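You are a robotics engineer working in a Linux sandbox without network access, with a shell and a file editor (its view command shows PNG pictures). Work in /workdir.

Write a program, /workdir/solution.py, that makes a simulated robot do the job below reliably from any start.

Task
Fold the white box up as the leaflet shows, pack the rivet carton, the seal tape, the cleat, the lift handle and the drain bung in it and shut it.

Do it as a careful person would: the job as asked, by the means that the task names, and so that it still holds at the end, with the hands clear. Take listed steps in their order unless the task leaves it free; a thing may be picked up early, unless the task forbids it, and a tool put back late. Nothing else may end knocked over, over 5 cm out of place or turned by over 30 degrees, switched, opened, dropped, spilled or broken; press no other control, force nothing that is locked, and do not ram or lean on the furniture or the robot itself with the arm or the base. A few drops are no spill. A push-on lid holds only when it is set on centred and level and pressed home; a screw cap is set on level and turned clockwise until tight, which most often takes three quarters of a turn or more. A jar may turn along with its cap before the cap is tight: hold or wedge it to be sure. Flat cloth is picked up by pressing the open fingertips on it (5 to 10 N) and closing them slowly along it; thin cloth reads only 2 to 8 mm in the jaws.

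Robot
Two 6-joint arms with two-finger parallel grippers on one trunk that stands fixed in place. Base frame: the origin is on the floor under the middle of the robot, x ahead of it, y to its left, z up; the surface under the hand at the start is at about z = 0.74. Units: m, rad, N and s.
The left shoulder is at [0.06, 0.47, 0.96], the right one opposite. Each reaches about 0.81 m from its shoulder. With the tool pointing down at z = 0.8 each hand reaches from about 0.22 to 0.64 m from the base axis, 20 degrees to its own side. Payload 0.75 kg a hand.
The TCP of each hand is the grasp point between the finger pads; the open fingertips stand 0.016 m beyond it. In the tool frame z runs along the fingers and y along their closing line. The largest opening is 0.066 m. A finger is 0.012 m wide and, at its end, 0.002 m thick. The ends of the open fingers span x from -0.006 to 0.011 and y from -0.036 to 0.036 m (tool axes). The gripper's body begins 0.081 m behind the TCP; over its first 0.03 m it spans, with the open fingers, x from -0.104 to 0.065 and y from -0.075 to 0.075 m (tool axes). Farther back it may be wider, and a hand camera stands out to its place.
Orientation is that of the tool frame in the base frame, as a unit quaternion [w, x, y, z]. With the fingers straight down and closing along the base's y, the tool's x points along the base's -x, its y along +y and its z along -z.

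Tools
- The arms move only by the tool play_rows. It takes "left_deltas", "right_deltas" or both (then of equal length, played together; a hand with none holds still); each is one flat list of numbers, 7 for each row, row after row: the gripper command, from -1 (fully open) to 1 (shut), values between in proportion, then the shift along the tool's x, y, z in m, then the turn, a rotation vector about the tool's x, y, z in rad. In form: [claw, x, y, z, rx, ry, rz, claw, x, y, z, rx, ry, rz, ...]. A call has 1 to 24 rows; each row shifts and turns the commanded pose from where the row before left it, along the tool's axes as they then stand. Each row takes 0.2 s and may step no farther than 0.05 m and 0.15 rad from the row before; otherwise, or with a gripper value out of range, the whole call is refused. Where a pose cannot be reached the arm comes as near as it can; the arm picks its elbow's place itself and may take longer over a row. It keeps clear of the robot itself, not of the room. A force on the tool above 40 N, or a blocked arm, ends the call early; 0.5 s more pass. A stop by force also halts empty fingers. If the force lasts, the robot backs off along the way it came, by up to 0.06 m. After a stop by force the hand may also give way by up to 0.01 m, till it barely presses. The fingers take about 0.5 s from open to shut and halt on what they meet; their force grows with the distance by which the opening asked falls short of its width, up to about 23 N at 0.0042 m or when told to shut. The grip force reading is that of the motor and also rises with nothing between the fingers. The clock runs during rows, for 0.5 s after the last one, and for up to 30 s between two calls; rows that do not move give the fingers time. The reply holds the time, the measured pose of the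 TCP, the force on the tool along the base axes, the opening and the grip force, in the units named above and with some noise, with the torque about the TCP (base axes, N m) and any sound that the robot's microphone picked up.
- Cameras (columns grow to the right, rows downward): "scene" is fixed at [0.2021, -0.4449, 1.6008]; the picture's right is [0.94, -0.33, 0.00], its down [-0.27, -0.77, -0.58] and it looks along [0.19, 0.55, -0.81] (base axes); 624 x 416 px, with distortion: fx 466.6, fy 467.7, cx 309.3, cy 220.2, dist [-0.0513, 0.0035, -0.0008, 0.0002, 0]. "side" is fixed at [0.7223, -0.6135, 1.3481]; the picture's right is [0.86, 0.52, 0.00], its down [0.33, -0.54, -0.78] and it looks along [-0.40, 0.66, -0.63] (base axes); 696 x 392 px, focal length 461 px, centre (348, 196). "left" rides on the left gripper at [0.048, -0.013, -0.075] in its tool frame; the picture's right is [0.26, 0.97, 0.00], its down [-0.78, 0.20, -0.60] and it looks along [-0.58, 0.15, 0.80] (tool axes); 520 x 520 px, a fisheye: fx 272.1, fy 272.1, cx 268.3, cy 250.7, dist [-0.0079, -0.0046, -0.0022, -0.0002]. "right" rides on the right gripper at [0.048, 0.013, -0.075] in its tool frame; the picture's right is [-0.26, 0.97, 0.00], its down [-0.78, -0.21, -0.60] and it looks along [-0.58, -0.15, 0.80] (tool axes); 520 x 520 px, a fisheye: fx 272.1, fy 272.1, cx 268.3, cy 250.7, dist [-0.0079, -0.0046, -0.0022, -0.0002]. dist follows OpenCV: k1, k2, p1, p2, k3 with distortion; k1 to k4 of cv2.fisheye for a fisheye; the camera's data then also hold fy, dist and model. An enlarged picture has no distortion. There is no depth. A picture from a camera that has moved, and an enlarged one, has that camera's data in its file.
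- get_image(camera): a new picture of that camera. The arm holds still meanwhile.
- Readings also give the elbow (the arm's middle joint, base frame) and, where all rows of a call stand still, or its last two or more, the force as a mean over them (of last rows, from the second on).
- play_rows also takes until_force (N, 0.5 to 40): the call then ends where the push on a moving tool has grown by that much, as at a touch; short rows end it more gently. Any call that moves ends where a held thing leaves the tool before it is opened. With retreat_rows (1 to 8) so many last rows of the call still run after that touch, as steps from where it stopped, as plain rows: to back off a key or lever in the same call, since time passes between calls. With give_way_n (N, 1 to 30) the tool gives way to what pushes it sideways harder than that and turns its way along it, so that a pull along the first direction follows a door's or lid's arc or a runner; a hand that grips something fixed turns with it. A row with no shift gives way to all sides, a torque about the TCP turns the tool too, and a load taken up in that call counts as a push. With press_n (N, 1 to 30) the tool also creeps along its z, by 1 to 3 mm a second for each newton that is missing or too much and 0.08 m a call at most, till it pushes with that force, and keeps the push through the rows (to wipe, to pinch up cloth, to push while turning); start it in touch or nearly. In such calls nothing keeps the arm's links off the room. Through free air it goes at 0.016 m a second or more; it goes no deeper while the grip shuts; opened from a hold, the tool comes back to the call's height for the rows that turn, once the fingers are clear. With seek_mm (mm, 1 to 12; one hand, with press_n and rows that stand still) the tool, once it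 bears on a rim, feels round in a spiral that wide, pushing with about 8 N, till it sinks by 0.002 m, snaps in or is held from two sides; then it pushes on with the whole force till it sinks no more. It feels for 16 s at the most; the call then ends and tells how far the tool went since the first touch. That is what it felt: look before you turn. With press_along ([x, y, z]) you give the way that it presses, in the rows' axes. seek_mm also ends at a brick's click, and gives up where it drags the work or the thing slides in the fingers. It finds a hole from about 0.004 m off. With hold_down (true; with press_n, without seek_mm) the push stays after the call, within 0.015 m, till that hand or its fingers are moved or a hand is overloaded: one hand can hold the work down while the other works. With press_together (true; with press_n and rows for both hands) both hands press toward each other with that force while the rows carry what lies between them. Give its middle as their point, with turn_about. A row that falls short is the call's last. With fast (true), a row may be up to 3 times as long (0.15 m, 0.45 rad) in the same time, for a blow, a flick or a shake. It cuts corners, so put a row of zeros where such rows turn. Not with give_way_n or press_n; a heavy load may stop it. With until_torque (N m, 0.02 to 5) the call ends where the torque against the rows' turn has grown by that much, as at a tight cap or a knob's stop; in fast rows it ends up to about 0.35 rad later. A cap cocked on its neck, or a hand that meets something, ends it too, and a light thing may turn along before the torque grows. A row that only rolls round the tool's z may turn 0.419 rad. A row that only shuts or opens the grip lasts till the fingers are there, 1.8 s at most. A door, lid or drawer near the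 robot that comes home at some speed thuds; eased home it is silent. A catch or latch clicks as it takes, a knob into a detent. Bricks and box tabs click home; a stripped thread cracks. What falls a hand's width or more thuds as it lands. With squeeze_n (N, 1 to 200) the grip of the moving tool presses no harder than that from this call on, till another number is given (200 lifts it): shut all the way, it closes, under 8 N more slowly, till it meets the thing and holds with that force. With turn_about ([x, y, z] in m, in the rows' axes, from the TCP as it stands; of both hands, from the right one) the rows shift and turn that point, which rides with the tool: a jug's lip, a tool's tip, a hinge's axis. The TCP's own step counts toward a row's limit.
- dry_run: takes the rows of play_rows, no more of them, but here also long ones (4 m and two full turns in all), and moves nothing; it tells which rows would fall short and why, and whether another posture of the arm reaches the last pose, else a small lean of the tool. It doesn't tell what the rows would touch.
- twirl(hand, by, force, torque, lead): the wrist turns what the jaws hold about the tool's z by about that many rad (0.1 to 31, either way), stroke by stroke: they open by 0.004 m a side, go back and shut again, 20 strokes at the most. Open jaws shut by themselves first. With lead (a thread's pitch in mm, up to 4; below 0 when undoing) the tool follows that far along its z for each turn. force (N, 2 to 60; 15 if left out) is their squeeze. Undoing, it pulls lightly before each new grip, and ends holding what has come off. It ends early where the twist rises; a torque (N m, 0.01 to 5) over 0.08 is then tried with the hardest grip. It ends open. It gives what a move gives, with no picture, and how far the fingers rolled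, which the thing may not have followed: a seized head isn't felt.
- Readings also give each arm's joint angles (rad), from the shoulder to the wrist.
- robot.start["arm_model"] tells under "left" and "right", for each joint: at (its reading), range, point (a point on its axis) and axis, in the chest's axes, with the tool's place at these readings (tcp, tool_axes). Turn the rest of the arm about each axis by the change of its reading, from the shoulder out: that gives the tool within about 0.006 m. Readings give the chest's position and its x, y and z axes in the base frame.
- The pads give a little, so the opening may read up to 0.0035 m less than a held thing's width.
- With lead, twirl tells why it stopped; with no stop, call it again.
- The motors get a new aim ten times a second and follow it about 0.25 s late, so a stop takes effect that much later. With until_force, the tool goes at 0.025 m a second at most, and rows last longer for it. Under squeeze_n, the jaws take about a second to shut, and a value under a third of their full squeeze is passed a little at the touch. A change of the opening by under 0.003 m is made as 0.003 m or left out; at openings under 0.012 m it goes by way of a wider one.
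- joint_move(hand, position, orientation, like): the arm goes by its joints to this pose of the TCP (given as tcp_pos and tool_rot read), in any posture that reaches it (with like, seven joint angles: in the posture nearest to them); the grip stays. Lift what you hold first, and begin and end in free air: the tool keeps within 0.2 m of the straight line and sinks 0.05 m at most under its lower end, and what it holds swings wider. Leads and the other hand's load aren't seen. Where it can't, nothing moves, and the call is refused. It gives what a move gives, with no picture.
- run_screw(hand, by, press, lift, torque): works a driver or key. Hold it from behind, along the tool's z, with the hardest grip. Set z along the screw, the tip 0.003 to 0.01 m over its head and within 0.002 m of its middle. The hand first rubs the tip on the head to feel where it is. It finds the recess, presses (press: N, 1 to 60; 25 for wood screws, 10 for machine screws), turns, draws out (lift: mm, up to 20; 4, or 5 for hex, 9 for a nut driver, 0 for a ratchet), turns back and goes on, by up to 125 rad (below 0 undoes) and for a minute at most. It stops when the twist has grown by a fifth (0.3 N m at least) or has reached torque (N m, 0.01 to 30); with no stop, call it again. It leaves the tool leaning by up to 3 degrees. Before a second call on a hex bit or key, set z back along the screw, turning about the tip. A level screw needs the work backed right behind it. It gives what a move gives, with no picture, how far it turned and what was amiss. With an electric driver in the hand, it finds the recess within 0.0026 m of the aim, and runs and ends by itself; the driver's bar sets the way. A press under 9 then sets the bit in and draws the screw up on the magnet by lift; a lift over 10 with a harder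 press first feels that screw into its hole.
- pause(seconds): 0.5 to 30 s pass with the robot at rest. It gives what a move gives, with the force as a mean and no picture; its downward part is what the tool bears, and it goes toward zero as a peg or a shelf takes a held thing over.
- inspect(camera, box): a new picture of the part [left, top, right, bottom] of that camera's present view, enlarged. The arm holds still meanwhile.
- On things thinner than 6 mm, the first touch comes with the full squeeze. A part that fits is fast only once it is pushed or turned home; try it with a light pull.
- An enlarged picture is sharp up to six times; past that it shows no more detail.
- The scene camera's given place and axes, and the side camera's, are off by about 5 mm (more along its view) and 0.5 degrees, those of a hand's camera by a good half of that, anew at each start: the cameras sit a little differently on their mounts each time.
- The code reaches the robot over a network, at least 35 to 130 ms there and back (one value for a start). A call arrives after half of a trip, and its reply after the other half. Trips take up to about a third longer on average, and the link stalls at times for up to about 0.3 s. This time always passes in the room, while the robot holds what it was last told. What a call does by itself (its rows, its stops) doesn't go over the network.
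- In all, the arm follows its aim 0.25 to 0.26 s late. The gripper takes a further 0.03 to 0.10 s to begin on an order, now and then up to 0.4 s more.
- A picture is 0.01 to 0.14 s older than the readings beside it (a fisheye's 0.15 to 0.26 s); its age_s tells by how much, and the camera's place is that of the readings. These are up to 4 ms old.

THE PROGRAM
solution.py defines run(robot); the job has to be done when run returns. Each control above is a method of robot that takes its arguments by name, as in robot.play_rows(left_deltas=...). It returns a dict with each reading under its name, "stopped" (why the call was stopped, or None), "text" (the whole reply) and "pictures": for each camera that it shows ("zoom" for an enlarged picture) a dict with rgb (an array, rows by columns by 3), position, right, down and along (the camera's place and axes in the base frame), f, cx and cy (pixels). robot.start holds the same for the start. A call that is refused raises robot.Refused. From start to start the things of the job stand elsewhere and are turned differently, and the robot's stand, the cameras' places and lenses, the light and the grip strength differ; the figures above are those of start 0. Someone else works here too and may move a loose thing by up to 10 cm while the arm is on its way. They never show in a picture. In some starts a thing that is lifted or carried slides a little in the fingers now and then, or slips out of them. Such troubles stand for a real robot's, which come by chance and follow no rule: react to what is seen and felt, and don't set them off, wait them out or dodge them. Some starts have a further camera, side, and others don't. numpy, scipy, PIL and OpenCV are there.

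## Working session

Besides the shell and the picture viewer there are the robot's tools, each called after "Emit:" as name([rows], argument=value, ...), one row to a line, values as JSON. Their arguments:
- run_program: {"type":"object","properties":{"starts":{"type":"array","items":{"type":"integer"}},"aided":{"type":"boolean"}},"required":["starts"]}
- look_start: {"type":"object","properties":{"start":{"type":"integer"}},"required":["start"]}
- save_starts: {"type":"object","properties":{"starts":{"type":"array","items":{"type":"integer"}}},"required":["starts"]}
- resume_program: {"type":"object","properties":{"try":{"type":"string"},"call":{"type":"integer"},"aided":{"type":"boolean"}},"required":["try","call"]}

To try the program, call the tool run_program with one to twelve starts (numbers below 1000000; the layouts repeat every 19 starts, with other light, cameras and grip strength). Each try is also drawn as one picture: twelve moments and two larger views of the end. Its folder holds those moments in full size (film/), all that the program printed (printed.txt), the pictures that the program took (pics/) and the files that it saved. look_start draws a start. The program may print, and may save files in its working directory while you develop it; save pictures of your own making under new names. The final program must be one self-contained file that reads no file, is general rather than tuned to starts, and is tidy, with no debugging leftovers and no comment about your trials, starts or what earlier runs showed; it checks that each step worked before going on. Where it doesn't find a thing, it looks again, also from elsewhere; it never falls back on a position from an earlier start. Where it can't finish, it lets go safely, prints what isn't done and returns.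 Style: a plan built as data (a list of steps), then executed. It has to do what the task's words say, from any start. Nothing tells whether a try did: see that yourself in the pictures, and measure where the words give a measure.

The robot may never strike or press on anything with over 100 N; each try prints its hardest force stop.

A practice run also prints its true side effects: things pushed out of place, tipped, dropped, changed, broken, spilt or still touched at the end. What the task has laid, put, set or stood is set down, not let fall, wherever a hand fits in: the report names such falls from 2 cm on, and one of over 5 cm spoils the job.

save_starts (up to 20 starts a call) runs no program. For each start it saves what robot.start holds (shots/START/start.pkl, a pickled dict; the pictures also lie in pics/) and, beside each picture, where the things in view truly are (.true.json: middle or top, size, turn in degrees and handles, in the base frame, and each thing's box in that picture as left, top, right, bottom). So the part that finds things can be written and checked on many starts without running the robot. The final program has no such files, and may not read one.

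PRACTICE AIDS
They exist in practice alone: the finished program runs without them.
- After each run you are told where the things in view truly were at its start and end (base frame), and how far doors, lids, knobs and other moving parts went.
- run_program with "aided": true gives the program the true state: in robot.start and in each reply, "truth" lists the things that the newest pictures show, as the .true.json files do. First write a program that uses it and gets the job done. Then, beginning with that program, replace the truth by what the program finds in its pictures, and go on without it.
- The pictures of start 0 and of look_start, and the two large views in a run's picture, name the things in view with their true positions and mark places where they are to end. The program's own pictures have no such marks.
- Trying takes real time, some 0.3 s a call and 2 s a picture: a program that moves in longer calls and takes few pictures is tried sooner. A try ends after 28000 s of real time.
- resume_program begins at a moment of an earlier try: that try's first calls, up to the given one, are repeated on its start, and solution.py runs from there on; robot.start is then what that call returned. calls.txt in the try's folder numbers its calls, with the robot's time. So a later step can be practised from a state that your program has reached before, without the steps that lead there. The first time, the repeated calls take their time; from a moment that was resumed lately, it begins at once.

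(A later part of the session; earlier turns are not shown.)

View /workdir/pics/a.png

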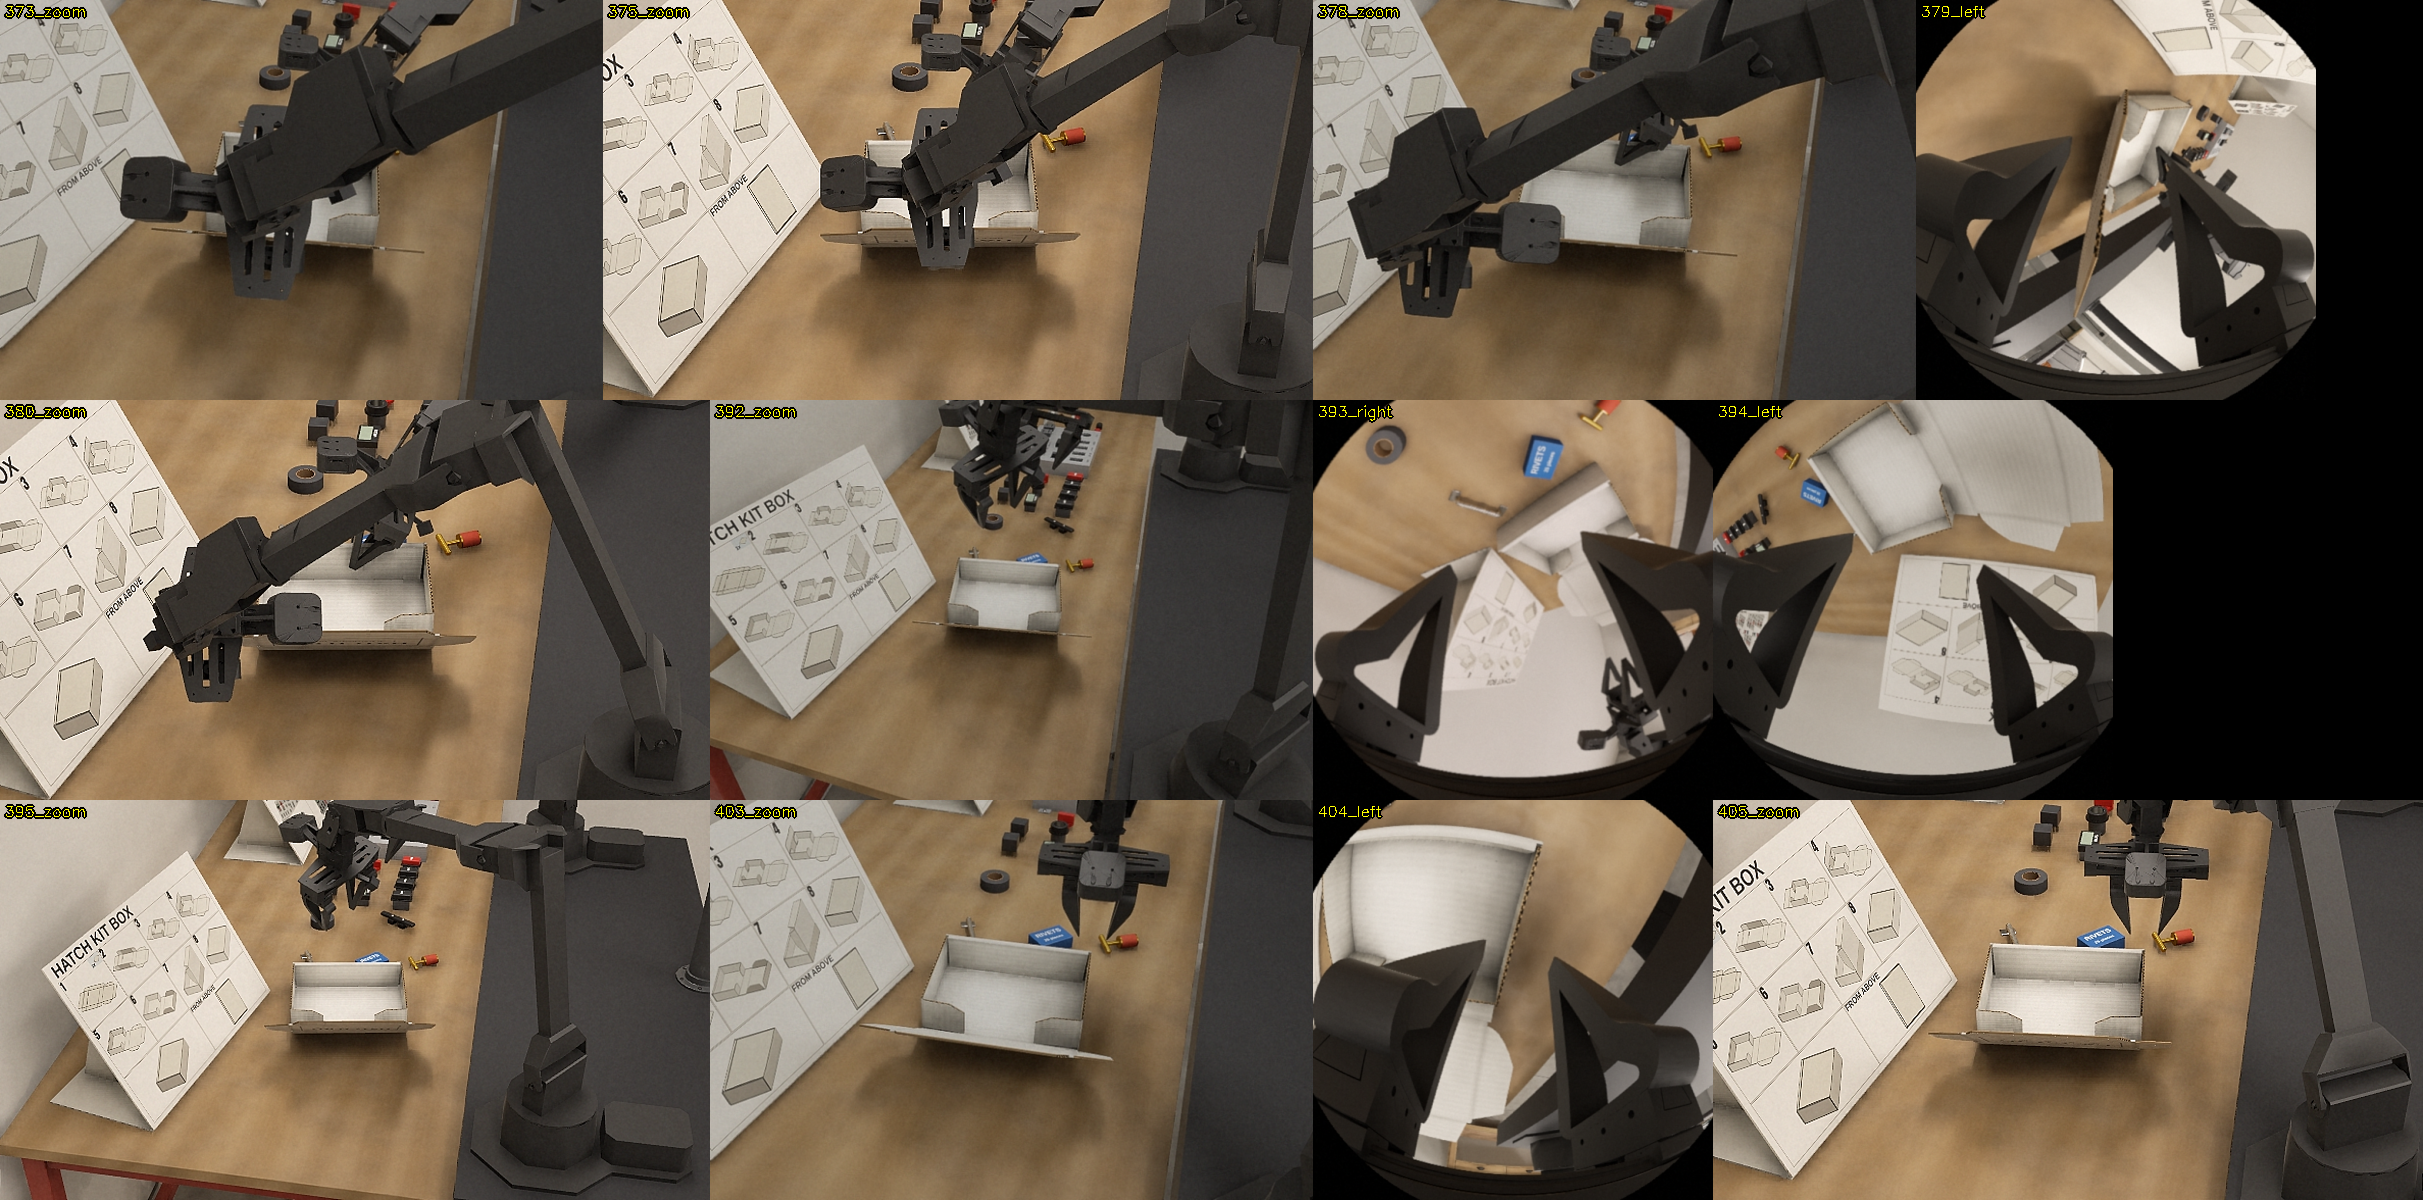

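```bash
cd /workdir && python3 dev/mk.py all && cat dev/t.sh dev/p.sh; ls dev
```

```text
# t.sh RUNPREFIX : troubles only
for d in runs/$1*; do echo "# ${d#runs/} $(grep '== snap' $d/out.txt | tail -2 | head -1 | cut -c9-)"; grep -E "TROUBLE|Error|File|\?\?|!!" $d/out.txt | grep -v "click\|(left hand): the held thing left" | grep -vE "\(-[0-6], " | sed -E 's/^ *//; s/ +/ /g; s/\(the readings.*//' | cut -c1-${W:-140}; done
# p.sh DIR [from-call] : compact log
awk -v f=${2:-0} '{n=0; for(i=1;i<=NF&&!n;i++) if($i ~ /^[0-9]+$/) n=$i; if($1=="place"||$1=="plan") n=last; last=n; if(n>=f) print}' $(ls -d runs/$1* | head -1)/out.txt | sed -E 's/^ *//; s/ +/ /g; s/\[ /[/g; s/== snap/==/; s/\[.stopped in row ([0-9]+) \((l|r)[a-z]* hand\): the held thing left.*/LEFT \2\1/; s/ t=[0-9.]+$//; s/\(the readings.*//' | cut -c1-${W:-170}
all.py
base.py
body.py
body0.py
cal0.py
devtools.py
dry.py
dryall.sh
e1.py
e10.py
e11.py
e12.py
e13.py
e14.py
e15.py
e15_works.py
e16.py
e2.py
e3.py
e4.py
e5.py
e6.py
e7.py
e8.py
e9.py
ed.py
evs.py
evsight.py
evt.py
evw.py
f.sh
final.py
fing0.py
fing1.py
flatfit.py
geo0.py
inside.py
job.py
job_old.py
kin0.py
load.py
mk.py
mont.py
moved.py
moves.py
o.sh
off.py
p.sh
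packing.py
parts.txt
poses.py
q0.py
rect0.py
rewatch.py
rig.py
sag0.py
sag1.py
sag2.py
sag3.py
simple.py
t.sh
t_top.py
t_vis.py
tail.py
things.py
tips.py
tscan.py
vision.py
vt.py
world.py
x1.py
```

Emit:
run_program(starts=[305,312], aided=true)

```text
start 305: the program ran to its end; ended at 957 s after 550 calls; force stops 0; side effects: none; picture: runs/102_start305/film.png
truly, at the start (base frame, m): white box middle [0.31, 0.175, 0.741], turned -1.0 degrees; rivet carton middle [0.394, -0.08, 0.75], turned -134.0 degrees; white box inside top [0.31, 0.177, 0.743], turned -1.0 degrees; seal tape middle [0.524, -0.23, 0.749], turned -107.0 degrees; cleat middle [0.368, -0.257, 0.749], turned 150.0 degrees; lift handle middle [0.513, -0.061, 0.75], turned 115.0 degrees; drain bung middle [0.295, -0.109, 0.75], turned 32.0 degrees; lamp rocker middle [0.37, -0.33, 0.759], turned -87.0 degrees; white box front wall middle [0.308, 0.074, 0.741], turned to -0.0 degrees (shut 90.0, open 0.0); white box wall top middle [0.307, 0.046, 0.741], turned to -0.0 degrees (shut 90.0, open 0.0); white box inner wall middle [0.307, 0.019, 0.741], turned to -0.0 degrees (shut 90.0, open 0.0); white box right front ear middle [0.434, 0.071, 0.741], turned to -0.0 degrees (shut 90.0, open 0.0); voltmeter middle [0.455, -0.345, 0.754], turned -86.0 degrees; white box right side middle [0.436, 0.173, 0.741], turned to 0.0 degrees (shut 90.0, open 0.0); lamp rocker middle [0.37, -0.386, 0.759], turned -94.0 degrees; white box left front ear middle [0.182, 0.075, 0.741], turned to -0.0 degrees (shut 90.0, open 0.0)
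truly, at the end (base frame, m): white box middle [0.342, 0.077, 0.741], turned -4.0 degrees; rivet carton middle [0.367, 0.077, 0.753], turned -91.0 degrees; white box inside top [0.342, 0.079, 0.743], turned -4.0 degrees; seal tape middle [0.316, 0.058, 0.752], turned -60.0 degrees; lift handle middle [0.406, 0.073, 0.753], turned 86.0 degrees; lamp rocker middle [0.37, -0.386, 0.759], turned -94.0 degrees; lamp rocker middle [0.37, -0.442, 0.759], turned -88.0 degrees; lamp rocker middle [0.37, -0.33, 0.759], turned -87.0 degrees; horn rocker middle [0.37, -0.498, 0.759], turned -92.0 degrees; power outlet barrel middle [0.455, -0.42, 0.76], turned -90.0 degrees; voltmeter middle [0.455, -0.345, 0.754], turned -86.0 degrees; main switch grip middle [0.455, -0.488, 0.756], turned -96.0 degrees; cube relay middle [0.53, -0.421, 0.758], turned -93.0 degrees; cube relay middle [0.53, -0.355, 0.758], turned -85.0 degrees; white box left back ear middle [0.273, 0.156, 0.766], turned to 89.4 degrees (shut 90.0, open 0.0); white box back wall middle [0.348, 0.155, 0.766], turned to 87.5 degrees (shut 90.0, open 0.0)
truly, parts that move: white box front wall turns from 90 (shut) to 0 (open) degrees: -0 at the start, -1.2 to 90.5 on the way, 89.4 at the end; white box wall top turns from 90 (shut) to 0 (open) degrees: -0 at the start, -0.1 to 97.3 on the way, 89.7 at the end; white box inner wall turns from 90 (shut) to 0 (open) degrees: -0 at the start, -0 to 109.4 on the way, 89.4 at the end; white box right front ear turns from 90 (shut) to 0 (open) degrees: -0 at the start, -28.6 to 153.5 on the way, 89.6 at the end; white box right side turns from 90 (shut) to 0 (open) degrees: 0 at the start, 0 to 148.7 on the way, 89.8 at the end; white box left front ear turns from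 90 (shut) to 0 (open) degrees: -0 at the start, -29.7 to 154.2 on the way, 89.6 at the end; white box lid flap turns from 90 (shut) to 0 (open) degrees: 0 at the start, -15.9 to 116.9 on the way, 85.8 at the end; white box lid turns from 90 (shut) to 0 (open) degrees: 0 at the start, -8.2 to 93.9 on the way, 93.9 at the end

start 312: the program ran to its end; ended at 1399 s after 794 calls; force stops 0; side effects: none; picture: runs/102_start312/film.png
truly, at the start (base frame, m): white box middle [0.414, 0.066, 0.741], turned -7.0 degrees; rivet carton middle [0.511, -0.313, 0.75], turned 100.0 degrees; white box inside top [0.415, 0.068, 0.743], turned -7.0 degrees; seal tape middle [0.512, -0.201, 0.749], turned 89.0 degrees; cleat middle [0.635, -0.118, 0.749], turned 175.0 degrees; lift handle middle [0.582, -0.198, 0.75], turned 102.0 degrees; drain bung middle [0.42, -0.189, 0.75], turned 17.0 degrees; white box left side middle [0.289, 0.081, 0.741], turned to 0.0 degrees (shut 90.0, open 0.0); lamp rocker middle [0.37, -0.38, 0.759], turned -87.0 degrees; white box inner wall middle [0.396, -0.089, 0.741], turned to -0.0 degrees (shut 90.0, open 0.0); white box left front ear middle [0.277, -0.021, 0.741], turned to -0.0 degrees (shut 90.0, open 0.0); white box front wall middle [0.402, -0.034, 0.741], turned to -0.0 degrees (shut 90.0, open 0.0); white box wall top middle [0.399, -0.062, 0.741], turned to -0.0 degrees (shut 90.0, open 0.0); white box left back ear middle [0.301, 0.181, 0.741], turned to 0.0 degrees (shut 90.0, open 0.0); white box back wall middle [0.426, 0.167, 0.741], turned to -0.0 degrees (shut 90.0, open 0.0); voltmeter middle [0.455, -0.395, 0.754], turned -86.0 degrees
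truly, at the end (base frame, m): white box middle [0.328, 0.22, 0.741], turned -6.0 degrees; rivet carton middle [0.357, 0.211, 0.753], turned 86.0 degrees; white box inside top [0.328, 0.221, 0.743], turned -6.0 degrees; seal tape middle [0.297, 0.196, 0.752], turned -40.0 degrees; cleat middle [0.263, 0.229, 0.752], turned 84.0 degrees; lift handle middle [0.393, 0.214, 0.753], turned 85.0 degrees; drain bung middle [0.308, 0.252, 0.753], turned 84.0 degrees; lamp rocker middle [0.37, -0.38, 0.759], turned -87.0 degrees; lamp rocker middle [0.37, -0.436, 0.759], turned -94.0 degrees; lamp rocker middle [0.37, -0.492, 0.759], turned -88.0 degrees; white box left back ear middle [0.262, 0.3, 0.766], turned to 89.4 degrees (shut 90.0, open 0.0); white box back wall middle [0.336, 0.297, 0.766], turned to 87.6 degrees (shut 90.0, open 0.0); horn rocker middle [0.37, -0.548, 0.759], turned -92.0 degrees; voltmeter middle [0.455, -0.395, 0.754], turned -86.0 degrees; white box lid middle [0.329, 0.227, 0.788], turned to 94.7 degrees (shut 90.0, open 0.0); power outlet barrel middle [0.455, -0.47, 0.76], turned -90.0 degrees
truly, parts that move: white box left side turns from 90 (shut) to 0 (open) degrees: 0 at the start, 0 to 151.2 on the way, 89.3 at the end; white box inner wall turns from 90 (shut) to 0 (open) degrees: -0 at the start, -0 to 107.6 on the way, 88.1 at the end; white box left front ear turns from 90 (shut) to 0 (open) degrees: -0 at the start, -37.4 to 152.9 on the way, 89.6 at the end; white box front wall turns from 90 (shut) to 0 (open) degrees: -0 at the start, -2.8 to 90.6 on the way, 89.4 at the end; white box wall top turns from 90 (shut) to 0 (open) degrees: -0 at the start, -0.2 to 97.4 on the way, 91 at the end; white box left back ear turns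 from 90 (shut) to 0 (open) degrees: 0 at the start, -37.8 to 154 on the way, 89.4 at the end; white box back wall turns from 90 (shut) to 0 (open) degrees: -0 at the start, -1.1 to 90.5 on the way, 87.6 at the end; white box left lid wing turns from 90 (shut) to 0 (open) degrees: 0 at the start, 0 to 164.6 on the way, 92.4 at the end
```

```bash
cd /workdir && bash dev/t.sh 102; W=150 bash dev/p.sh 102_start305 150 | grep -E "seen|==|TROUBLE" | sed -n 1,45p; echo; W=170 bash dev/p.sh 102_start312 500 | grep -vE "^[0-9]+ (take|shut)" | sed -n 1,90p
```

```text
# 102_start305 550 take the hands away t=956.6
TROUBLE 168 fold the far front ear in - the fingers met something ['fold_ear', 'take']
TROUBLE 323 fold the far wing - the box is not seen where it should be ['fold_wing', 'watch']
# 102_start312 794 take the hands away t=1398.6
?? call 225 (-7, 'the other arm', 11) fold_ear>hold>press>go
TROUBLE 400 crease the near wing - the wing does not stay square ['crease_wing']
TROUBLE 534 pack the cleat - the box is not seen where it should be ['pack', 'shift', 'watch']
TROUBLE 569 pack the cleat - the box is not seen where it should be ['pack', 'shift', 'watch']
TROUBLE 604 pack the cleat - the box is not seen where it should be ['pack', 'shift', 'watch']
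TROUBLE 642 pack the cleat - the box is not seen where it should be ['pack', 'shift', 'watch']
seen 152 855/1017 nbe~82 off[-5 1]-0 ffe=-11(15) nbe=86
== 152 fold the near back ear in
seen 162 742/955 fbe~85 off[-4 1]-0 fbe=86 ffe=-11(15)
== 162 fold the far back ear in
TROUBLE 168 fold the far front ear in - the fingers met something ['fold_ear', 'take']
seen 181 1388/1715 ffe~-8 off[-3 0]-0 ffe=-7
seen 191 977/1153 off[-4 1]0 far=72
seen 206 846/1119 ffe~94 off[-4 0]-0 far=87 ffe=86(94)
== 206 fold the far front ear in
seen 221 847/1126 nfe~95 off[-4 1]0 ffe=86(94) nfe=86(95)
== 221 fold the near front ear in
seen 238 590/738 front~17 off[-4 1]0 ffe=86(94) front=16 inner=7 nfe=86(95) top=8
seen 245 713/934 front~50 off[-4 0]0 ffe=86(92) front=49 inner=1 top=1
== 245 raise the front wall
seen 255 824/1097 off[-4 2]0 ffe=86(90) nfe=86(91)
seen 262 616/842 off[-4 2]0
seen 286 553/792 front~89 off[-5 1]0 front=90 inner=99 top=80
== 286 roll the inner wall over
== 294 press the tabs home
seen 298 463/735 off[-2 0]-0 fbe=85(90) inner=85(93) nbe=85(90) top=94(87)
seen 307 391/564 back~0 off[-4 4]0 tilt 21 inner=86(93) top=94(87)
seen 318 220/436 back~41 off[-3 -1]-0 inner=88(93) top=93(87)
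== 318 lift the lid off the table
seen 323 78/401 back~58 off[-5 -3]-0 inner=88(93) top=93(87)
TROUBLE 323 fold the far wing - the box is not seen where it should be ['fold_wing', 'watch']
seen 338 360/850 back~40 fw~0 off[-4 1]-0 fw=0 inner=87(93) top=92(87)
seen 342 144/369 off[-4 -3]-0 inner=87(93) top=92(87)
seen 351 155/471 back~44 off[-4 -1]0 inner=89(93) top=92(87)
seen 360 244/509 back~41 fw~74 off[-4 0]0 fw=74 inner=89(93) top=92(87)
== 360 fold the far wing
seen 364 174/429 back~42 off[-4 -2]0 inner=89(93) top=92(87)
seen 373 192/435 back~40 fw~89 off[-3 -1]-0 fw=95(89) top=92(87)
== 373 crease the far wing
seen 377 261/574 back~38 off[-3 -3]-0 top=92(87)
seen 386 328/623 back~39 nw~72 off[-3 1]-0 flap=-4 nw=74 top=91(87)
== 386 fold the near wing
seen 391 320/575 back~38 off[-3 1]-0 top=91(87)
seen 400 259/505 back~37 nw~88 off[-3 2]0 nw=90 top=91(87)
== 400 crease the near wing
seen 404 237/436 back~38 off[-3 1]0 top=91(87)
seen 415 306/451 back~40 flap~66 off[-4 0]0 flap=65
== 416 fold the flap
seen 427 396/718 off[-4 -1]0 back=38 fbe=86(90)
== 428 bring the tray near the things
seen 438 379/687 off[0 -5]0 fbe=86(90) nbe=86(90)

seen 501 438/648 off[5 -2]1 inner=88(93) nbe=86(90) top=91(87)
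507 drop | r [-22.4 -22.3 8.1] e[1.6 0.7 2.1] F[-1. 0.7 6.9] g45.9
== 508 pack the seal tape
plan right (180, -32, 25) False
thing 510 cleat 0.93 off[2 1]0 tilt 0
521 drop | r [308.7 -172.6 7.6] e[-0.9 5.2 1.7] F[-6.4 -4.5 1.5] g17.1
plan right (180, -32, 0) True
thing 524 cleat 0.94 off[3 1]0 tilt 0
seen 534 67/622 off[-110 49]-1 inner=88(93) top=91(87)
TROUBLE 534 pack the cleat - the box is not seen where it should be ['pack', 'shift', 'watch']
pic 535 off[-91 44]5
seen 547 280/519 off[3 -1]-0 top=91(87)
place -24 > 5 [335. 114. 7.] ['7 right deck@0']
seen 557 390/593 off[4 -2]-0 fbe=86(90) inner=88(93) top=91(87)
plan right (180, -32, 0) True
thing 560 cleat 0.93 off[3 1]0 tilt 0
seen 569 99/586 off[-16 -3]0 fbe=86(90) inner=88(93) nbe=86(90) top=91(87)
TROUBLE 569 pack the cleat - the box is not seen where it should be ['pack', 'shift', 'watch']
pic 570 off[-56 22]-7
seen 582 371/705 off[3 0]0 fbe=86(90) top=91(87)
place -25 > 5 [345. 133. 0.] ['15 left deck@0']
seen 591 436/640 off[3 -2]-0 fbe=86(90) inner=88(93) top=91(87)
plan right (180, -32, 0) True
thing 594 cleat 0.93 off[2 0]0 tilt 0
seen 604 106/672 off[-35 52]0 fbe=86(90) inner=88(93) nbe=86(90) top=91(87)
TROUBLE 604 pack the cleat - the box is not seen where it should be ['pack', 'shift', 'watch']
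pic 605 off[-62 38]-2
seen 617 402/714 off[4 -1]0 fbe=86(90) top=91(87)
place -21 > 5 [345. 173. -2.] ['17 left deck@0']
seen 627 460/684 off[3 -1]0 fbe=86(90) inner=88(93) top=91(87)
plan right (180, -32, 0) True
thing 630 cleat 0.94 off[2 1]1 tilt 0
seen 642 124/667 off[-25 -1]-0 fbe=86(90) inner=88(93) nbe=86(90) top=91(87)
TROUBLE 642 pack the cleat - the box is not seen where it should be ['pack', 'shift', 'watch']
pic 643 off[-60 29]-5
seen 655 444/783 off[3 -2]-0 back=34 fbe=86(90) top=91(87)
place -16 > 5 [330. 206. -23.] ['6 left deck@0']
seen 664 500/766 off[3 0]-0 far=90 inner=88(93) top=91(87)
plan right (180, -32, 0) False
thing 667 cleat 0.94 off[3 0]1 tilt 0
678 drop | r [208.7 -169.1 7.5] e[2. -0.5 1.6] F[-1.3 -8.9 1.5] g17.1
plan left (180, -24, 0) True
thing 682 cleat 0.94 off[1 2]0 tilt 0
seen 692 453/621 off[4 1]-0 inner=88(93) nbe=86(90) top=91(87)
694 drop | l [-67.2 -3.3 5.2] e[-4.2 1. -3.1] F[-0.3 1.8 4.6] g17.1
== 695 pack the cleat
plan right (180, 0, 0) False
thing 698 lift handle 0.89 off[3 1]0 tilt 0
706 drop | r [187.9 -202.7 8.4] e[-1. -2.9 2.4] F[-0.5 0.6 1.2] g4.6
plan left (180, -24, 0) True
thing 710 lift handle 0.87 off[4 1]0 tilt 0
seen 719 397/577 off[4 1]0 inner=88(93) top=91(87)
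722 drop | l [65.2 -5. 11.1] e[-1.8 -0.1 1.1] F[-0.4 -1.2 4. ] g6.7
== 723 pack the lift handle
plan right (0, 0, 0) False
thing 726 drain bung 0.93 off[3 1]0 tilt 11
733 drop | r [168.4 -283.3 2.5] e[-0.9 -1. -0.5] F[0.2 -0.6 1.6] g18.4
plan left (180, 32, 0) True
thing 737 drain bung 0.91 off[5 1]-1 tilt 11
seen 748 478/735 off[4 1]0 inner=88(93) nbe=86(90) top=91(87)
750 drop | l [-22.9 25. 8.5] e[-1.9 0.4 -0.4] F[-3.5 1.6 4.6] g18.4
== 751 pack the drain bung
place -11 > 5 [325. 213. -4.] ['7 right joints@0', '7 right joints@1']
seen 761 437/656 off[3 -2]-0 inner=88(93) top=91(87)
seen 767 452/693 back~33 off[4 -1]-0 inner=88(93) top=91(87)
770 lid 60 | l [1.4 1.6 96.3] e[1.4 2.2 -0.8] F[-2.9 4.4 2.8] g49.9 | r [0.7 -80.6 36.2] e[0.7 -0.6 -3.8] F[-2.6 -6.3 2.8] g0.0
pic 771 off[5 -1]-0 back=90 lid=58
775 ready 60 | l [1.7 0.6 96.3] e[1.7 1.2 -0.8] F[-4.1 3.4 1.8] g49.9 | r [1. -81.7 110.8] e[1. -1.6 -2.4] F[3. 5.6 -2.7] g0.0
pic 776 off[5 -2]-0
777 tuck | l [1.6 0.5 96.3] e[1.6 1.1 -0.8] F[-3.1 2.5 1.8] g49.9 | r [2. -62.2 94. ] e[2. -1.1 1. ] F[-1.7 -6.8 2.7] g0.0
pic 778 off[5 -2]-0 back=89 flap=99 lid=59
779 entry | l [1.5 -5.6 82.1] e[1.5 1.6 -1.8] F[-3. 3.1 2.6] g50.1 | r [-1.2 -62.9 67.9] e[-1.2 0.1 -1.1] F[-0.2 -1.7 2.2] g0.0
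pic 780 off[5 0]-0 back=85 lid=75
781 over 77.8 | l [1.6 -9.8 71.7] e[1.6 1. -1. ] F[-2.6 2.1 1.8] g49.9 | r [0.2 -62. 60.9] e[0.2 -1. 0.9] F[-1.8 -7.4 3.5] g0.0
pic 782 off[5 4]-1 flap=92 lid=82
783 in 84 | l [2.1 -12.3 61.9] e[2.1 0.3 -2. ] F[-0.9 0.9 3.6] g49.8 | r [-1.4 -74.6 60.5] e[-1.4 -0.6 -1.5] F[2.6 6.6 -3.7] g0.0
pic 784 off[5 4]-1 back=87 flap=90 lid=88
786 down | l [0.1 -11.2 49.7] e[0.1 2.3 -5.4] F[-1. 1.8 12. ] g49.8
pic 787 off[4 5]-1 flap=85 lid=95
seen 793 135/248 back~92 lid~86 off[2 2]0 back=88(92) inner=88(93) lid=95(86)
== 793 shut the lid
== 794 take the hands away
== 794 end
```

```bash
cd /workdir && cat dev/packing.py; cat dev/rewatch.py dev/load.py dev/evw.py; cat runs/101_start305/pics/394_left.json
```

```text
# ---------------------------------------------------------------- planning how a thing gets into the box
class Packer:
    """Finds a hand, a grip and a place to set a thing down: in the box, or first at a handier spot on the table."""

    def __init__(self, rig, box, thing):
        self.rig, self.box, self.thing, self.balls = rig, box, thing, box_balls(box, 0.015)
        self.ways = [(hand, grip) for grip in thing.grips() for hand in HANDS[::-1]]
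        self.into_box = {}
        for hand, grip in self.ways:
            if grip[2] == 0 and thing.width(grip[0]) == thing.grip[2]:
                room, slot = max(((self.room(hand, grip, t), t) for t in slots(box, thing, grip[0])), key=first)
                if room > 0:
                    self.into_box[hand, grip] = slot

    def room(self, hand, grip, t):
        """The spare room of a hand at the thing, if that lay at t, and on its way up from there."""
        rig, goal = self.rig, grasp(self.thing, t, *grip)
        room = min(joint_room(rig.joints_for(hand, g)) for g in (goal, goal.but(UP * CARRY)))
        if room < -0.004:
            return room - 1
        q = rig.joints_for(hand, goal)
        if in_tray(self.box, t):
            gap = goal.gap - 0.01
            return min(rig.room(**{hand: goal}), tray_room(self.box, rig.cal.tool(hand, q), gap, body(hand, q, gap)))
        return min(room, rig.room(**{hand: goal}), apart(body(hand, q, goal.gap), self.balls) - 0.012)

    def takes(self, ways, t):
        """These ways to take the thing at t with their room, the best first."""
        return sorted(((min(self.room(*way, t), 0.003), way) for way in ways), key=first, reverse=True)

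    def spots(self):
        """Free places on the table, the nearest first."""
        spots = table_grid((0.45, -0.05), 0.2, 0.025, TABLE).reshape(-1, 3)
        for p in sorted(spots, key=lambda p: np.linalg.norm(p - self.thing.t[:3, 3])):
            ball = np.array([[*p, self.thing.size[0] / 2 + 0.012]])
            if p[0] > 0.29 and min(self.rig.ground.room(ball), apart(ball, self.balls)) > 0 and not in_tray(self.box, pose(p, DOWN)):
                yield from (pose(p, rz(yaw)) for yaw in np.radians(np.arange(0, 360, 30)))

    def plan(self):
        direct = self.takes(self.into_box, self.thing.t)[:1]
        takes = self.takes(self.ways, self.thing.t)
        if not direct or direct[0][0] < min(takes[0][0] - 0.004, 0):
            takes = [way for room, way in takes[:6] if room > max(takes[0][0] - 0.002, -0.02)]
            for t in self.spots() if takes else ():
                way = next(((hand, grip) for hand, grip in takes if self.room(hand, grip[:2], t) > 0), None)
                if way and any(self.room(*onward, t) > 0.005 for onward in self.into_box):
                    return *way, t
        if direct and direct[0][0] > -0.02:
            return *direct[0][1], self.into_box[direct[0][1]]
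        return self.fetch()

    def fetch(self):
        """A grip on the near end of a far thing, and a place to draw it to."""
        thing, options = self.thing, []
        for (hand, (turn, tilt, _)), skew, share in itertools.product(self.ways, (-28, -14, 0, 14, 28), (0.05, 0.3, 0.5)):
            if abs(tilt) >= 32 and (not skew or thing.width(turn) < 0.04):
                grip = turn, tilt, skew, share * min(thing.width(turn + 90), 0.04 if thing.round else 0.06)
                room = self.rig.rooms(**{hand: grasp(thing, thing.t, *grip)})
                room = min(room[hand + " joints"] + 0.008, room[hand + " table"] + 0.003, room[hand + " deck"],
                           0.2 * room[hand + " things"] + 0.007, 0.006)
                options.append((room - 0.002 * share - 0.00003 * abs(skew), hand, grip))
        room, hand, grip = max(options)
        require(room > -0.002, f"no hand can get at the {thing.name}")
        pull = unit((shoulder(hand) - thing.t[:3, 3]) * [1, 1, 0])
        return hand, grip, pose(thing.t[:3, 3] + 0.06 * pull, thing.t[:3, :3])
exec(open('/workdir/dev/vt.py').read())
import sys
for run in sys.argv[1:]:
    j,log=load(run); out=[]
    for n,e in log.items():
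        if 'watch' in e and e['watch'][1]:
            b,V,loose,es=watch_at(run,n); tb,seen=true_box(es,b); m,s=locate(b,V,.025,loose)
            out+=[f'{short(k)}{b[k]:.0f}'+(f'/{tb[k]:.0f}@{n}' if abs(tb[k]-b[k])>3 else '') for k in loose if k in seen]
    print(run,*out)
exec(open('/workdir/dev/off.py').read())
import zlib,glob
def unplain(o):
    if isinstance(o, dict):
        d = {k: unplain(v) for k, v in o.items()}
        if '__cls' in d:
            x = object.__new__(globals()[d.pop('__cls')]); x.__dict__.update(d); return x
        return d
    if isinstance(o, (list, tuple)): return type(o)(unplain(v) for v in o)
    return o
def load(run,n=None):
    d=sorted(glob.glob(f'/workdir/runs/{run}*'))[0]
    n=n or max(int(f.split('_')[-1][:-4]) for f in glob.glob(d+'/snap_*'))
    return unplain(pickle.loads(zlib.decompress(open(f'{d}/snap_{n}.pkl','rb').read()))[1]),{e['n']:e for e in pickle.load(open(d+'/log.pkl','rb'))}
exec(open('/workdir/dev/vt.py').read())
import sys,os,functools,time
from multiprocessing import Pool
load=functools.lru_cache(None)(load)
def job(run):
    try: j,log=load(run)
    except Exception as e: return run,0,[],[]
    out=[];c=0;R=[]
    for n,e in log.items():
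        if 'watch' in e and (e['watch'][1] or os.environ.get('ALL')):
            b,V,loose,es=watch_at(run,n); tb,seen=true_box(es,b); loose=loose or {}
            r=locate(b,V,.13 if sum(v.name in HANDS for v in V)==2 else .025,loose); c+=1
            bad=[f'{short(k)}{b[k]:.0f}/{tb[k]:.0f}@{n}' for k in loose if k in seen and abs(tb[k]-b[k])>(9 if 'ear' in k else 5)]
            d=np.linalg.norm(b.t[:2,3]-tb.t[:2,3])*1000
            if d>9: bad+=[f'd{d:.0f}@{n}']
            out+=bad
            ratio=r[0].sum()/r[1].sum()
            st=sum(v.stray(b.seen_edges(v.t[:3,3])[0],0.004).sum() for v in V)/r[1].sum() if hasattr(View,'stray') else 0
            R.append((ratio,st,bool(bad),run,n))
    return run,c,out,R
if __name__=='__main__':
    runs=[os.path.basename(d) for a in sys.argv[1:] for d in sorted(glob.glob(f'/workdir/runs/{a}*'))]
    t=time.time(); A=[]
    for run,c,out,R in Pool(2).map(job,runs,1):
        A+=R
        if out: print(run,c,*out)
    pickle.dump(A,open('/tmp/evw.pkl','wb'))
    print(len(A),'looks',sum(a[2] for a in A),'bad',int(time.time()-t),'s')
{"position": [0.3547, 0.1988, 1.0671], "right": [0.2782, 0.9355, -0.2176], "down": [0.685, -0.0343, 0.7278], "along": [0.6734, -0.3515, -0.6504], "f": 272.1, "cx": 268.3, "cy": 250.7, "fy": 272.1, "dist": [-0.0079, -0.0046, -0.0022, -0.0002], "model": "fisheye", "age_s": 0.212}
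```

```bash
cd /workdir && cat dev/vt.py dev/off.py; cat runs/101_start305/pics/392_zoom.json; ls runs/102_start305/*.pkl runs/102_start312/*.pkl | tr '\n' ' '; cat dev/ed.py
```

```text
exec(open('/workdir/dev/load.py').read())
TRUE_NAME = {'front wall': 'front', 'wall top': 'top', 'inner wall': 'inner', 'back wall': 'back', 'lid': 'lid', 'lid flap': 'flap'}
for a_, b_ in (('left', 'near'), ('right', 'far')):
    TRUE_NAME.update({a_ + ' side': b_, a_ + ' front ear': b_ + ' front ear', a_ + ' back ear': b_ + ' back ear', a_ + ' lid wing': b_ + ' wing'})
def short(n): return ''.join(w[0] for w in n.split()) if ' ' in n else n
def view_of(run,e):
    d=sorted(glob.glob(f'/workdir/runs/{run}*'))[0]; t=e['t']
    v=View(dict(rgb=cv2.imread(glob.glob(f"{d}/p{e['n']:03d}_*")[0])[:,:,::-1].copy(),f=e['f'][0],fy=e['f'][1],cx=e['c'][0],cy=e['c'][1],model=e['model'],dist=e['dist'],right=t[:3,0],down=t[:3,1],along=t[:3,2],position=t[:3,3]),e['name'],e['q'])
    return v
def true_box(es,box):
    b=box.copy(); seen=set()
    for e in es:
        for t in e.get('truth') or []:
            if t['name']=='white box': b.t=Box(*t['centre'][:2],np.radians(t['yaw'])).t
            elif 'now' in t and t['name'][10:] in TRUE_NAME: b[TRUE_NAME[t['name'][10:]]]=t['now']; seen.add(TRUE_NAME[t['name'][10:]])
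    return b,seen
def draw(v,box):
    im=v.rgb[:,:,::-1].copy(); p,u,n,free=v.rims(box)
    for q in u[free]: cv2.circle(im,tuple(np.round(q).astype(int)),1,(0,0,255),-1)
    return im
def sheet(ims,h=420,cols=4,f='/workdir/pics/a.png'):
    ims=[cv2.resize(i,(int(i.shape[1]*h/i.shape[0]),h),interpolation=cv2.INTER_AREA) for i in ims]
    rows=[np.hstack(ims[k:k+cols]) for k in range(0,len(ims),cols)]; W=max(r.shape[1] for r in rows)
    cv2.imwrite(f,np.vstack([np.pad(r,((0,0),(0,W-r.shape[1]),(0,0))) for r in rows]))
def watch_at(run,n):
    j,log=load(run); k,loose=log[n]['watch']; es=[log[i] for i in range(n-k+1,n+1)]
    b=Box(0,0,0); b.t,b.angles=es[0]['box'][0].copy(),es[0]['box'][1].copy()
    return b,[view_of(run,e) for e in es],loose,es
def crop(v,im,p,r):
    u=v.project(p); k=int(v.f[0]*r/np.linalg.norm(p-v.t[:3,3])); return cv2.getRectSubPix(im,(2*k,2*k),tuple(map(float,u)))
_watch_at=watch_at
def watch_at(run,n):
    b,V,loose,es=_watch_at(run,n)
    if abs(b['top']-83)<1e-3: a=b.angles.copy(); b.lock(); b.angles=a
    return b,V,loose,es
def drawm(v,box):
    im=v.rgb[:,:,::-1].copy(); p,u,n,free=v.rims(box)
    for q,m in zip(u[free],v.matched[free]): cv2.circle(im,tuple(np.round(q).astype(int)),1+(len(im)>600),(0,200,0) if m else (0,0,255),-1)
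    return im
exec(''.join(open(f'/workdir/dev/{n}.py').read() for n in open('/workdir/dev/parts.txt').read().split()))
import pickle,itertools,time,types
np.set_printoptions(precision=2,suppress=True,linewidth=200)
rig=Rig(types.SimpleNamespace(start=pickle.load(open('/workdir/shots/0/start.pkl','rb'))))
def why(**paths):
    paths = {h: p if isinstance(p, list) else [p] for h, p in paths.items()}; out={}
    for k in range(max(map(len, paths.values()))):
        for n,v in rig.rooms(**{h: p[min(k, len(p) - 1)] for h, p in paths.items()}).items():
            if v<out.get(n,(1,))[0]: out[n]=(v,k)
    return ', '.join(f'{n} {v*1000:.0f}@{k}' for n,(v,k) in sorted(out.items(),key=lambda a:a[1])[:3])
def box_room(b):
    B=box_balls(b); return min(rig.ground.room(B),off_deck(B))
def scan(f,xs=(.32,.35,.38,.41),ys=(.18,.22,.26),yaws=(-15,0,15,30),top=4):
    res=[]
    for x,y,a in itertools.product(xs,ys,yaws):
        b=Box(x,y,np.radians(a)); P=f(b); res.append((min(rig.room(**P),box_room(b)),x,y,a,P,b))
    for r,x,y,a,P,b in sorted(res,key=lambda r:-r[0])[:top]: print(f'  {r*1000:.0f}',round(x,3),round(y,3),a,f'box {box_room(b)*1000:.0f};',why(**P))
{"position": [0.2401, 0.8641, 1.3722], "right": [-0.948, -0.3182, 0.0], "down": [-0.2027, 0.604, -0.7708], "along": [0.2453, -0.7307, -0.6371], "f": 544.0, "cx": 256.1, "cy": 226.0, "age_s": 0.056}runs/102_start305/log.pkl runs/102_start305/snap_141.pkl runs/102_start305/snap_152.pkl runs/102_start305/snap_162.pkl runs/102_start305/snap_206.pkl runs/102_start305/snap_221.pkl runs/102_start305/snap_245.pkl runs/102_start305/snap_286.pkl runs/102_start305/snap_294.pkl runs/102_start305/snap_318.pkl runs/102_start305/snap_360.pkl runs/102_start305/snap_373.pkl runs/102_start305/snap_386.pkl runs/102_start305/snap_40.pkl runs/102_start305/snap_400.pkl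 runs/102_start305/snap_416.pkl runs/102_start305/snap_428.pkl runs/102_start305/snap_444.pkl runs/102_start305/snap_458.pkl runs/102_start305/snap_475.pkl runs/102_start305/snap_505.pkl runs/102_start305/snap_519.pkl runs/102_start305/snap_549.pkl runs/102_start305/snap_550.pkl runs/102_start305/snap_94.pkl runs/102_start312/log.pkl runs/102_start312/snap_104.pkl runs/102_start312/snap_173.pkl runs/102_start312/snap_190.pkl runs/102_start312/snap_202.pkl runs/102_start312/snap_224.pkl runs/102_start312/snap_241.pkl runs/102_start312/snap_274.pkl runs/102_start312/snap_313.pkl runs/102_start312/snap_320.pkl runs/102_start312/snap_343.pkl runs/102_start312/snap_357.pkl runs/102_start312/snap_371.pkl runs/102_start312/snap_386.pkl runs/102_start312/snap_39.pkl runs/102_start312/snap_448.pkl runs/102_start312/snap_462.pkl runs/102_start312/snap_473.pkl runs/102_start312/snap_489.pkl runs/102_start312/snap_508.pkl runs/102_start312/snap_695.pkl runs/102_start312/snap_723.pkl runs/102_start312/snap_751.pkl runs/102_start312/snap_793.pkl runs/102_start312/snap_794.pkl def ed(name,*pairs):
    p=f'/workdir/dev/{name}.py'; s=open(p).read()
    for a,b in zip(pairs[::2],pairs[1::2]):
        if a not in s: print('MISSING in',name,':',a[:70])
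        s=s.replace(a,b)
    open(p,'w').write(s)
def put(name,text):
    """replace (or append) the functions / methods given in text, by name"""
    import re
    p=f'/workdir/dev/{name}.py'; s=open(p).read()
    text=text.strip('\n'); ind=re.match(r' *',text).group()
    last=None
    for blk in re.split(rf'\n+(?={ind}(?:def|class) )',text):
        head=re.match(rf'{ind}(def|class) \w+',blk).group()
        m=re.search(rf'^{head}\b.*?(?=\n+ {{0,{len(ind)}}}[^ \n]|\n*\Z)',s,re.S|re.M)
        if m: s=s[:m.start()]+blk+s[m.end():]; last=m.start()+len(blk)
        elif last: blk=('\n\n' if ind else '\n\n\n')+blk; s=s[:last]+blk+s[last:]; last+=len(blk)
        else: s=s.rstrip('\n')+('\n\n' if ind else '\n\n\n')+blk+'\n'
    open(p,'w').write(s)
def cut(name,*fns):
    import re
    p=f'/workdir/dev/{name}.py'; s=open(p).read()
    for fn in fns:
        ind=re.search(rf'^( *)(def|class) {fn}\b',s,re.M).group(1)
        s=re.sub(rf'^{ind}(def|class) {fn}\b.*?(\n+(?= {{0,{len(ind)}}}[^ \n])|\Z)','',s,count=1,flags=re.S|re.M)
    open(p,'w').write(s)
```

```bash
cd /workdir && cat > /tmp/r1.py <<'E'
exec(open('/workdir/dev/vt.py').read())
import json
def pic(run,f):
    d=json.load(open(f'/workdir/runs/{run}/pics/{f}.json')); d['rgb']=cv2.imread(f'/workdir/runs/{run}/pics/{f}.png')[:,:,::-1].copy(); return d
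def views101(j,log,fs):
    V=[]
    for f,name in fs:
        p=pic('101_start305',f); q=None
        if name in HANDS:
            e=[e for e in log.values() if e.get('name')==name][-1]; m=inv(fk(name,e['q']))@e['given']
            q=ik(name,Camera(p).t@inv(m))
        V.append(j.rig.place(View(p,name,q)))
    return V
if __name__=='__main__':
    j,log=load('102_start305',318)
    b0,V0,loose,es=watch_at('102_start305',338); print([v.name for v in V0],loose)
    V=views101(j,log,[('392_zoom',V0[0].name),('393_right','right'),('394_left','left'),('395_zoom',V0[3].name)])
    b=j.box.copy(); m,s=locate(b,V,.13,loose); print(m.sum(),s.sum(),b['back'],b['far wing'],b.t[:2,3])
    ims=[drawm(v,b) for v in V]
    pick=np.flatnonzero(CARRIED[EDGE_PANEL, INDEX['far wing']])
    for a in range(-4,101,8): print(a,[round(v.evidence(b.copy({'far wing':a}),pick),1) for v in V])
    b1,V1,loose,es=watch_at('102_start305',323); b=b1.copy(); m,s=locate(b,V1,.012,loose); print(m.sum(),s.sum(),b['back'],b1['back'])
    pick=np.flatnonzero(CARRIED[EDGE_PANEL, INDEX['back']])
    for a in range(20,66,2): print(a,[round(v.evidence(b.copy({'back':a}),pick),1) for v in V1])
    sheet(ims+[drawm(v,b) for v in V1],480)
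E
python3 /tmp/r1.py | sed 's/np.float[0-9]*//g'
```

```text
['scene', 'right', 'left', 'side'] {'back': (-4, 100), 'far wing': (-4, 100)}
329 878 40.55745846387402 103.74095059836438 [0.42 0.06]
-4 [(-44.7), (15.5), (29.8), (-51.8)]
4 [(-46.3), (17.6), (33.8), (-52.9)]
12 [(-51.6), (14.2), (12.8), (-55.9)]
20 [(-54.0), (11.8), (-10.5), (-56.3)]
28 [(-55.6), (10.4), (-25.2), (-56.1)]
36 [(-56.7), (8.8), (-33.5), (-55.6)]
44 [(-57.4), (5.0), (-36.7), (-54.4)]
52 [(-58.1), (3.3), (-37.5), (-52.9)]
60 [(-58.5), (-2.6), (-33.0), (-50.1)]
68 [(-57.4), (-6.6), (-22.1), (-44.6)]
76 [(-52.6), (-7.2), (-17.5), (-34.3)]
84 [(-43.6), (-7.5), (-20.3), (-4.1)]
92 [(-30.6), (-7.7), (-13.9), (5.3)]
100 [(-14.2), (-7.8), (-6.8), (-0.1)]
52 298 65.92650155890793 41.487826841014076
20 [(-212.6), (-113.6), (-229.9)]
22 [(-207.3), (-109.9), (-228.6)]
24 [(-204.1), (-105.8), (-227.6)]
26 [(-201.8), (-102.8), (-223.7)]
28 [(-199.3), (-100.7), (-221.8)]
30 [(-192.5), (-96.4), (-220.5)]
32 [(-171.7), (-94.1), (-218.2)]
34 [(-142.0), (-109.4), (-215.1)]
36 [(-132.0), (-120.8), (-193.0)]
38 [(-128.7), (-107.7), (-131.0)]
40 [(-116.4), (-57.6), (-93.5)]
42 [(-56.2), (-21.8), (-72.3)]
44 [(-69.4), (-17.0), (-84.5)]
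46 [(-69.6), (-19.8), (-74.7)]
48 [(-63.5), (-21.0), (-82.2)]
50 [(-69.0), (-9.2), (-79.6)]
52 [(-70.2), (-14.5), (-80.4)]
54 [(-67.6), (-13.7), (-80.2)]
56 [(-65.0), (-12.0), (-57.0)]
58 [(-46.1), (-12.3), (-73.9)]
60 [(-57.2), (-12.6), (-71.9)]
62 [(-59.4), (-12.2), (-67.6)]
64 [(-55.6), (-9.5), (-63.1)]
```

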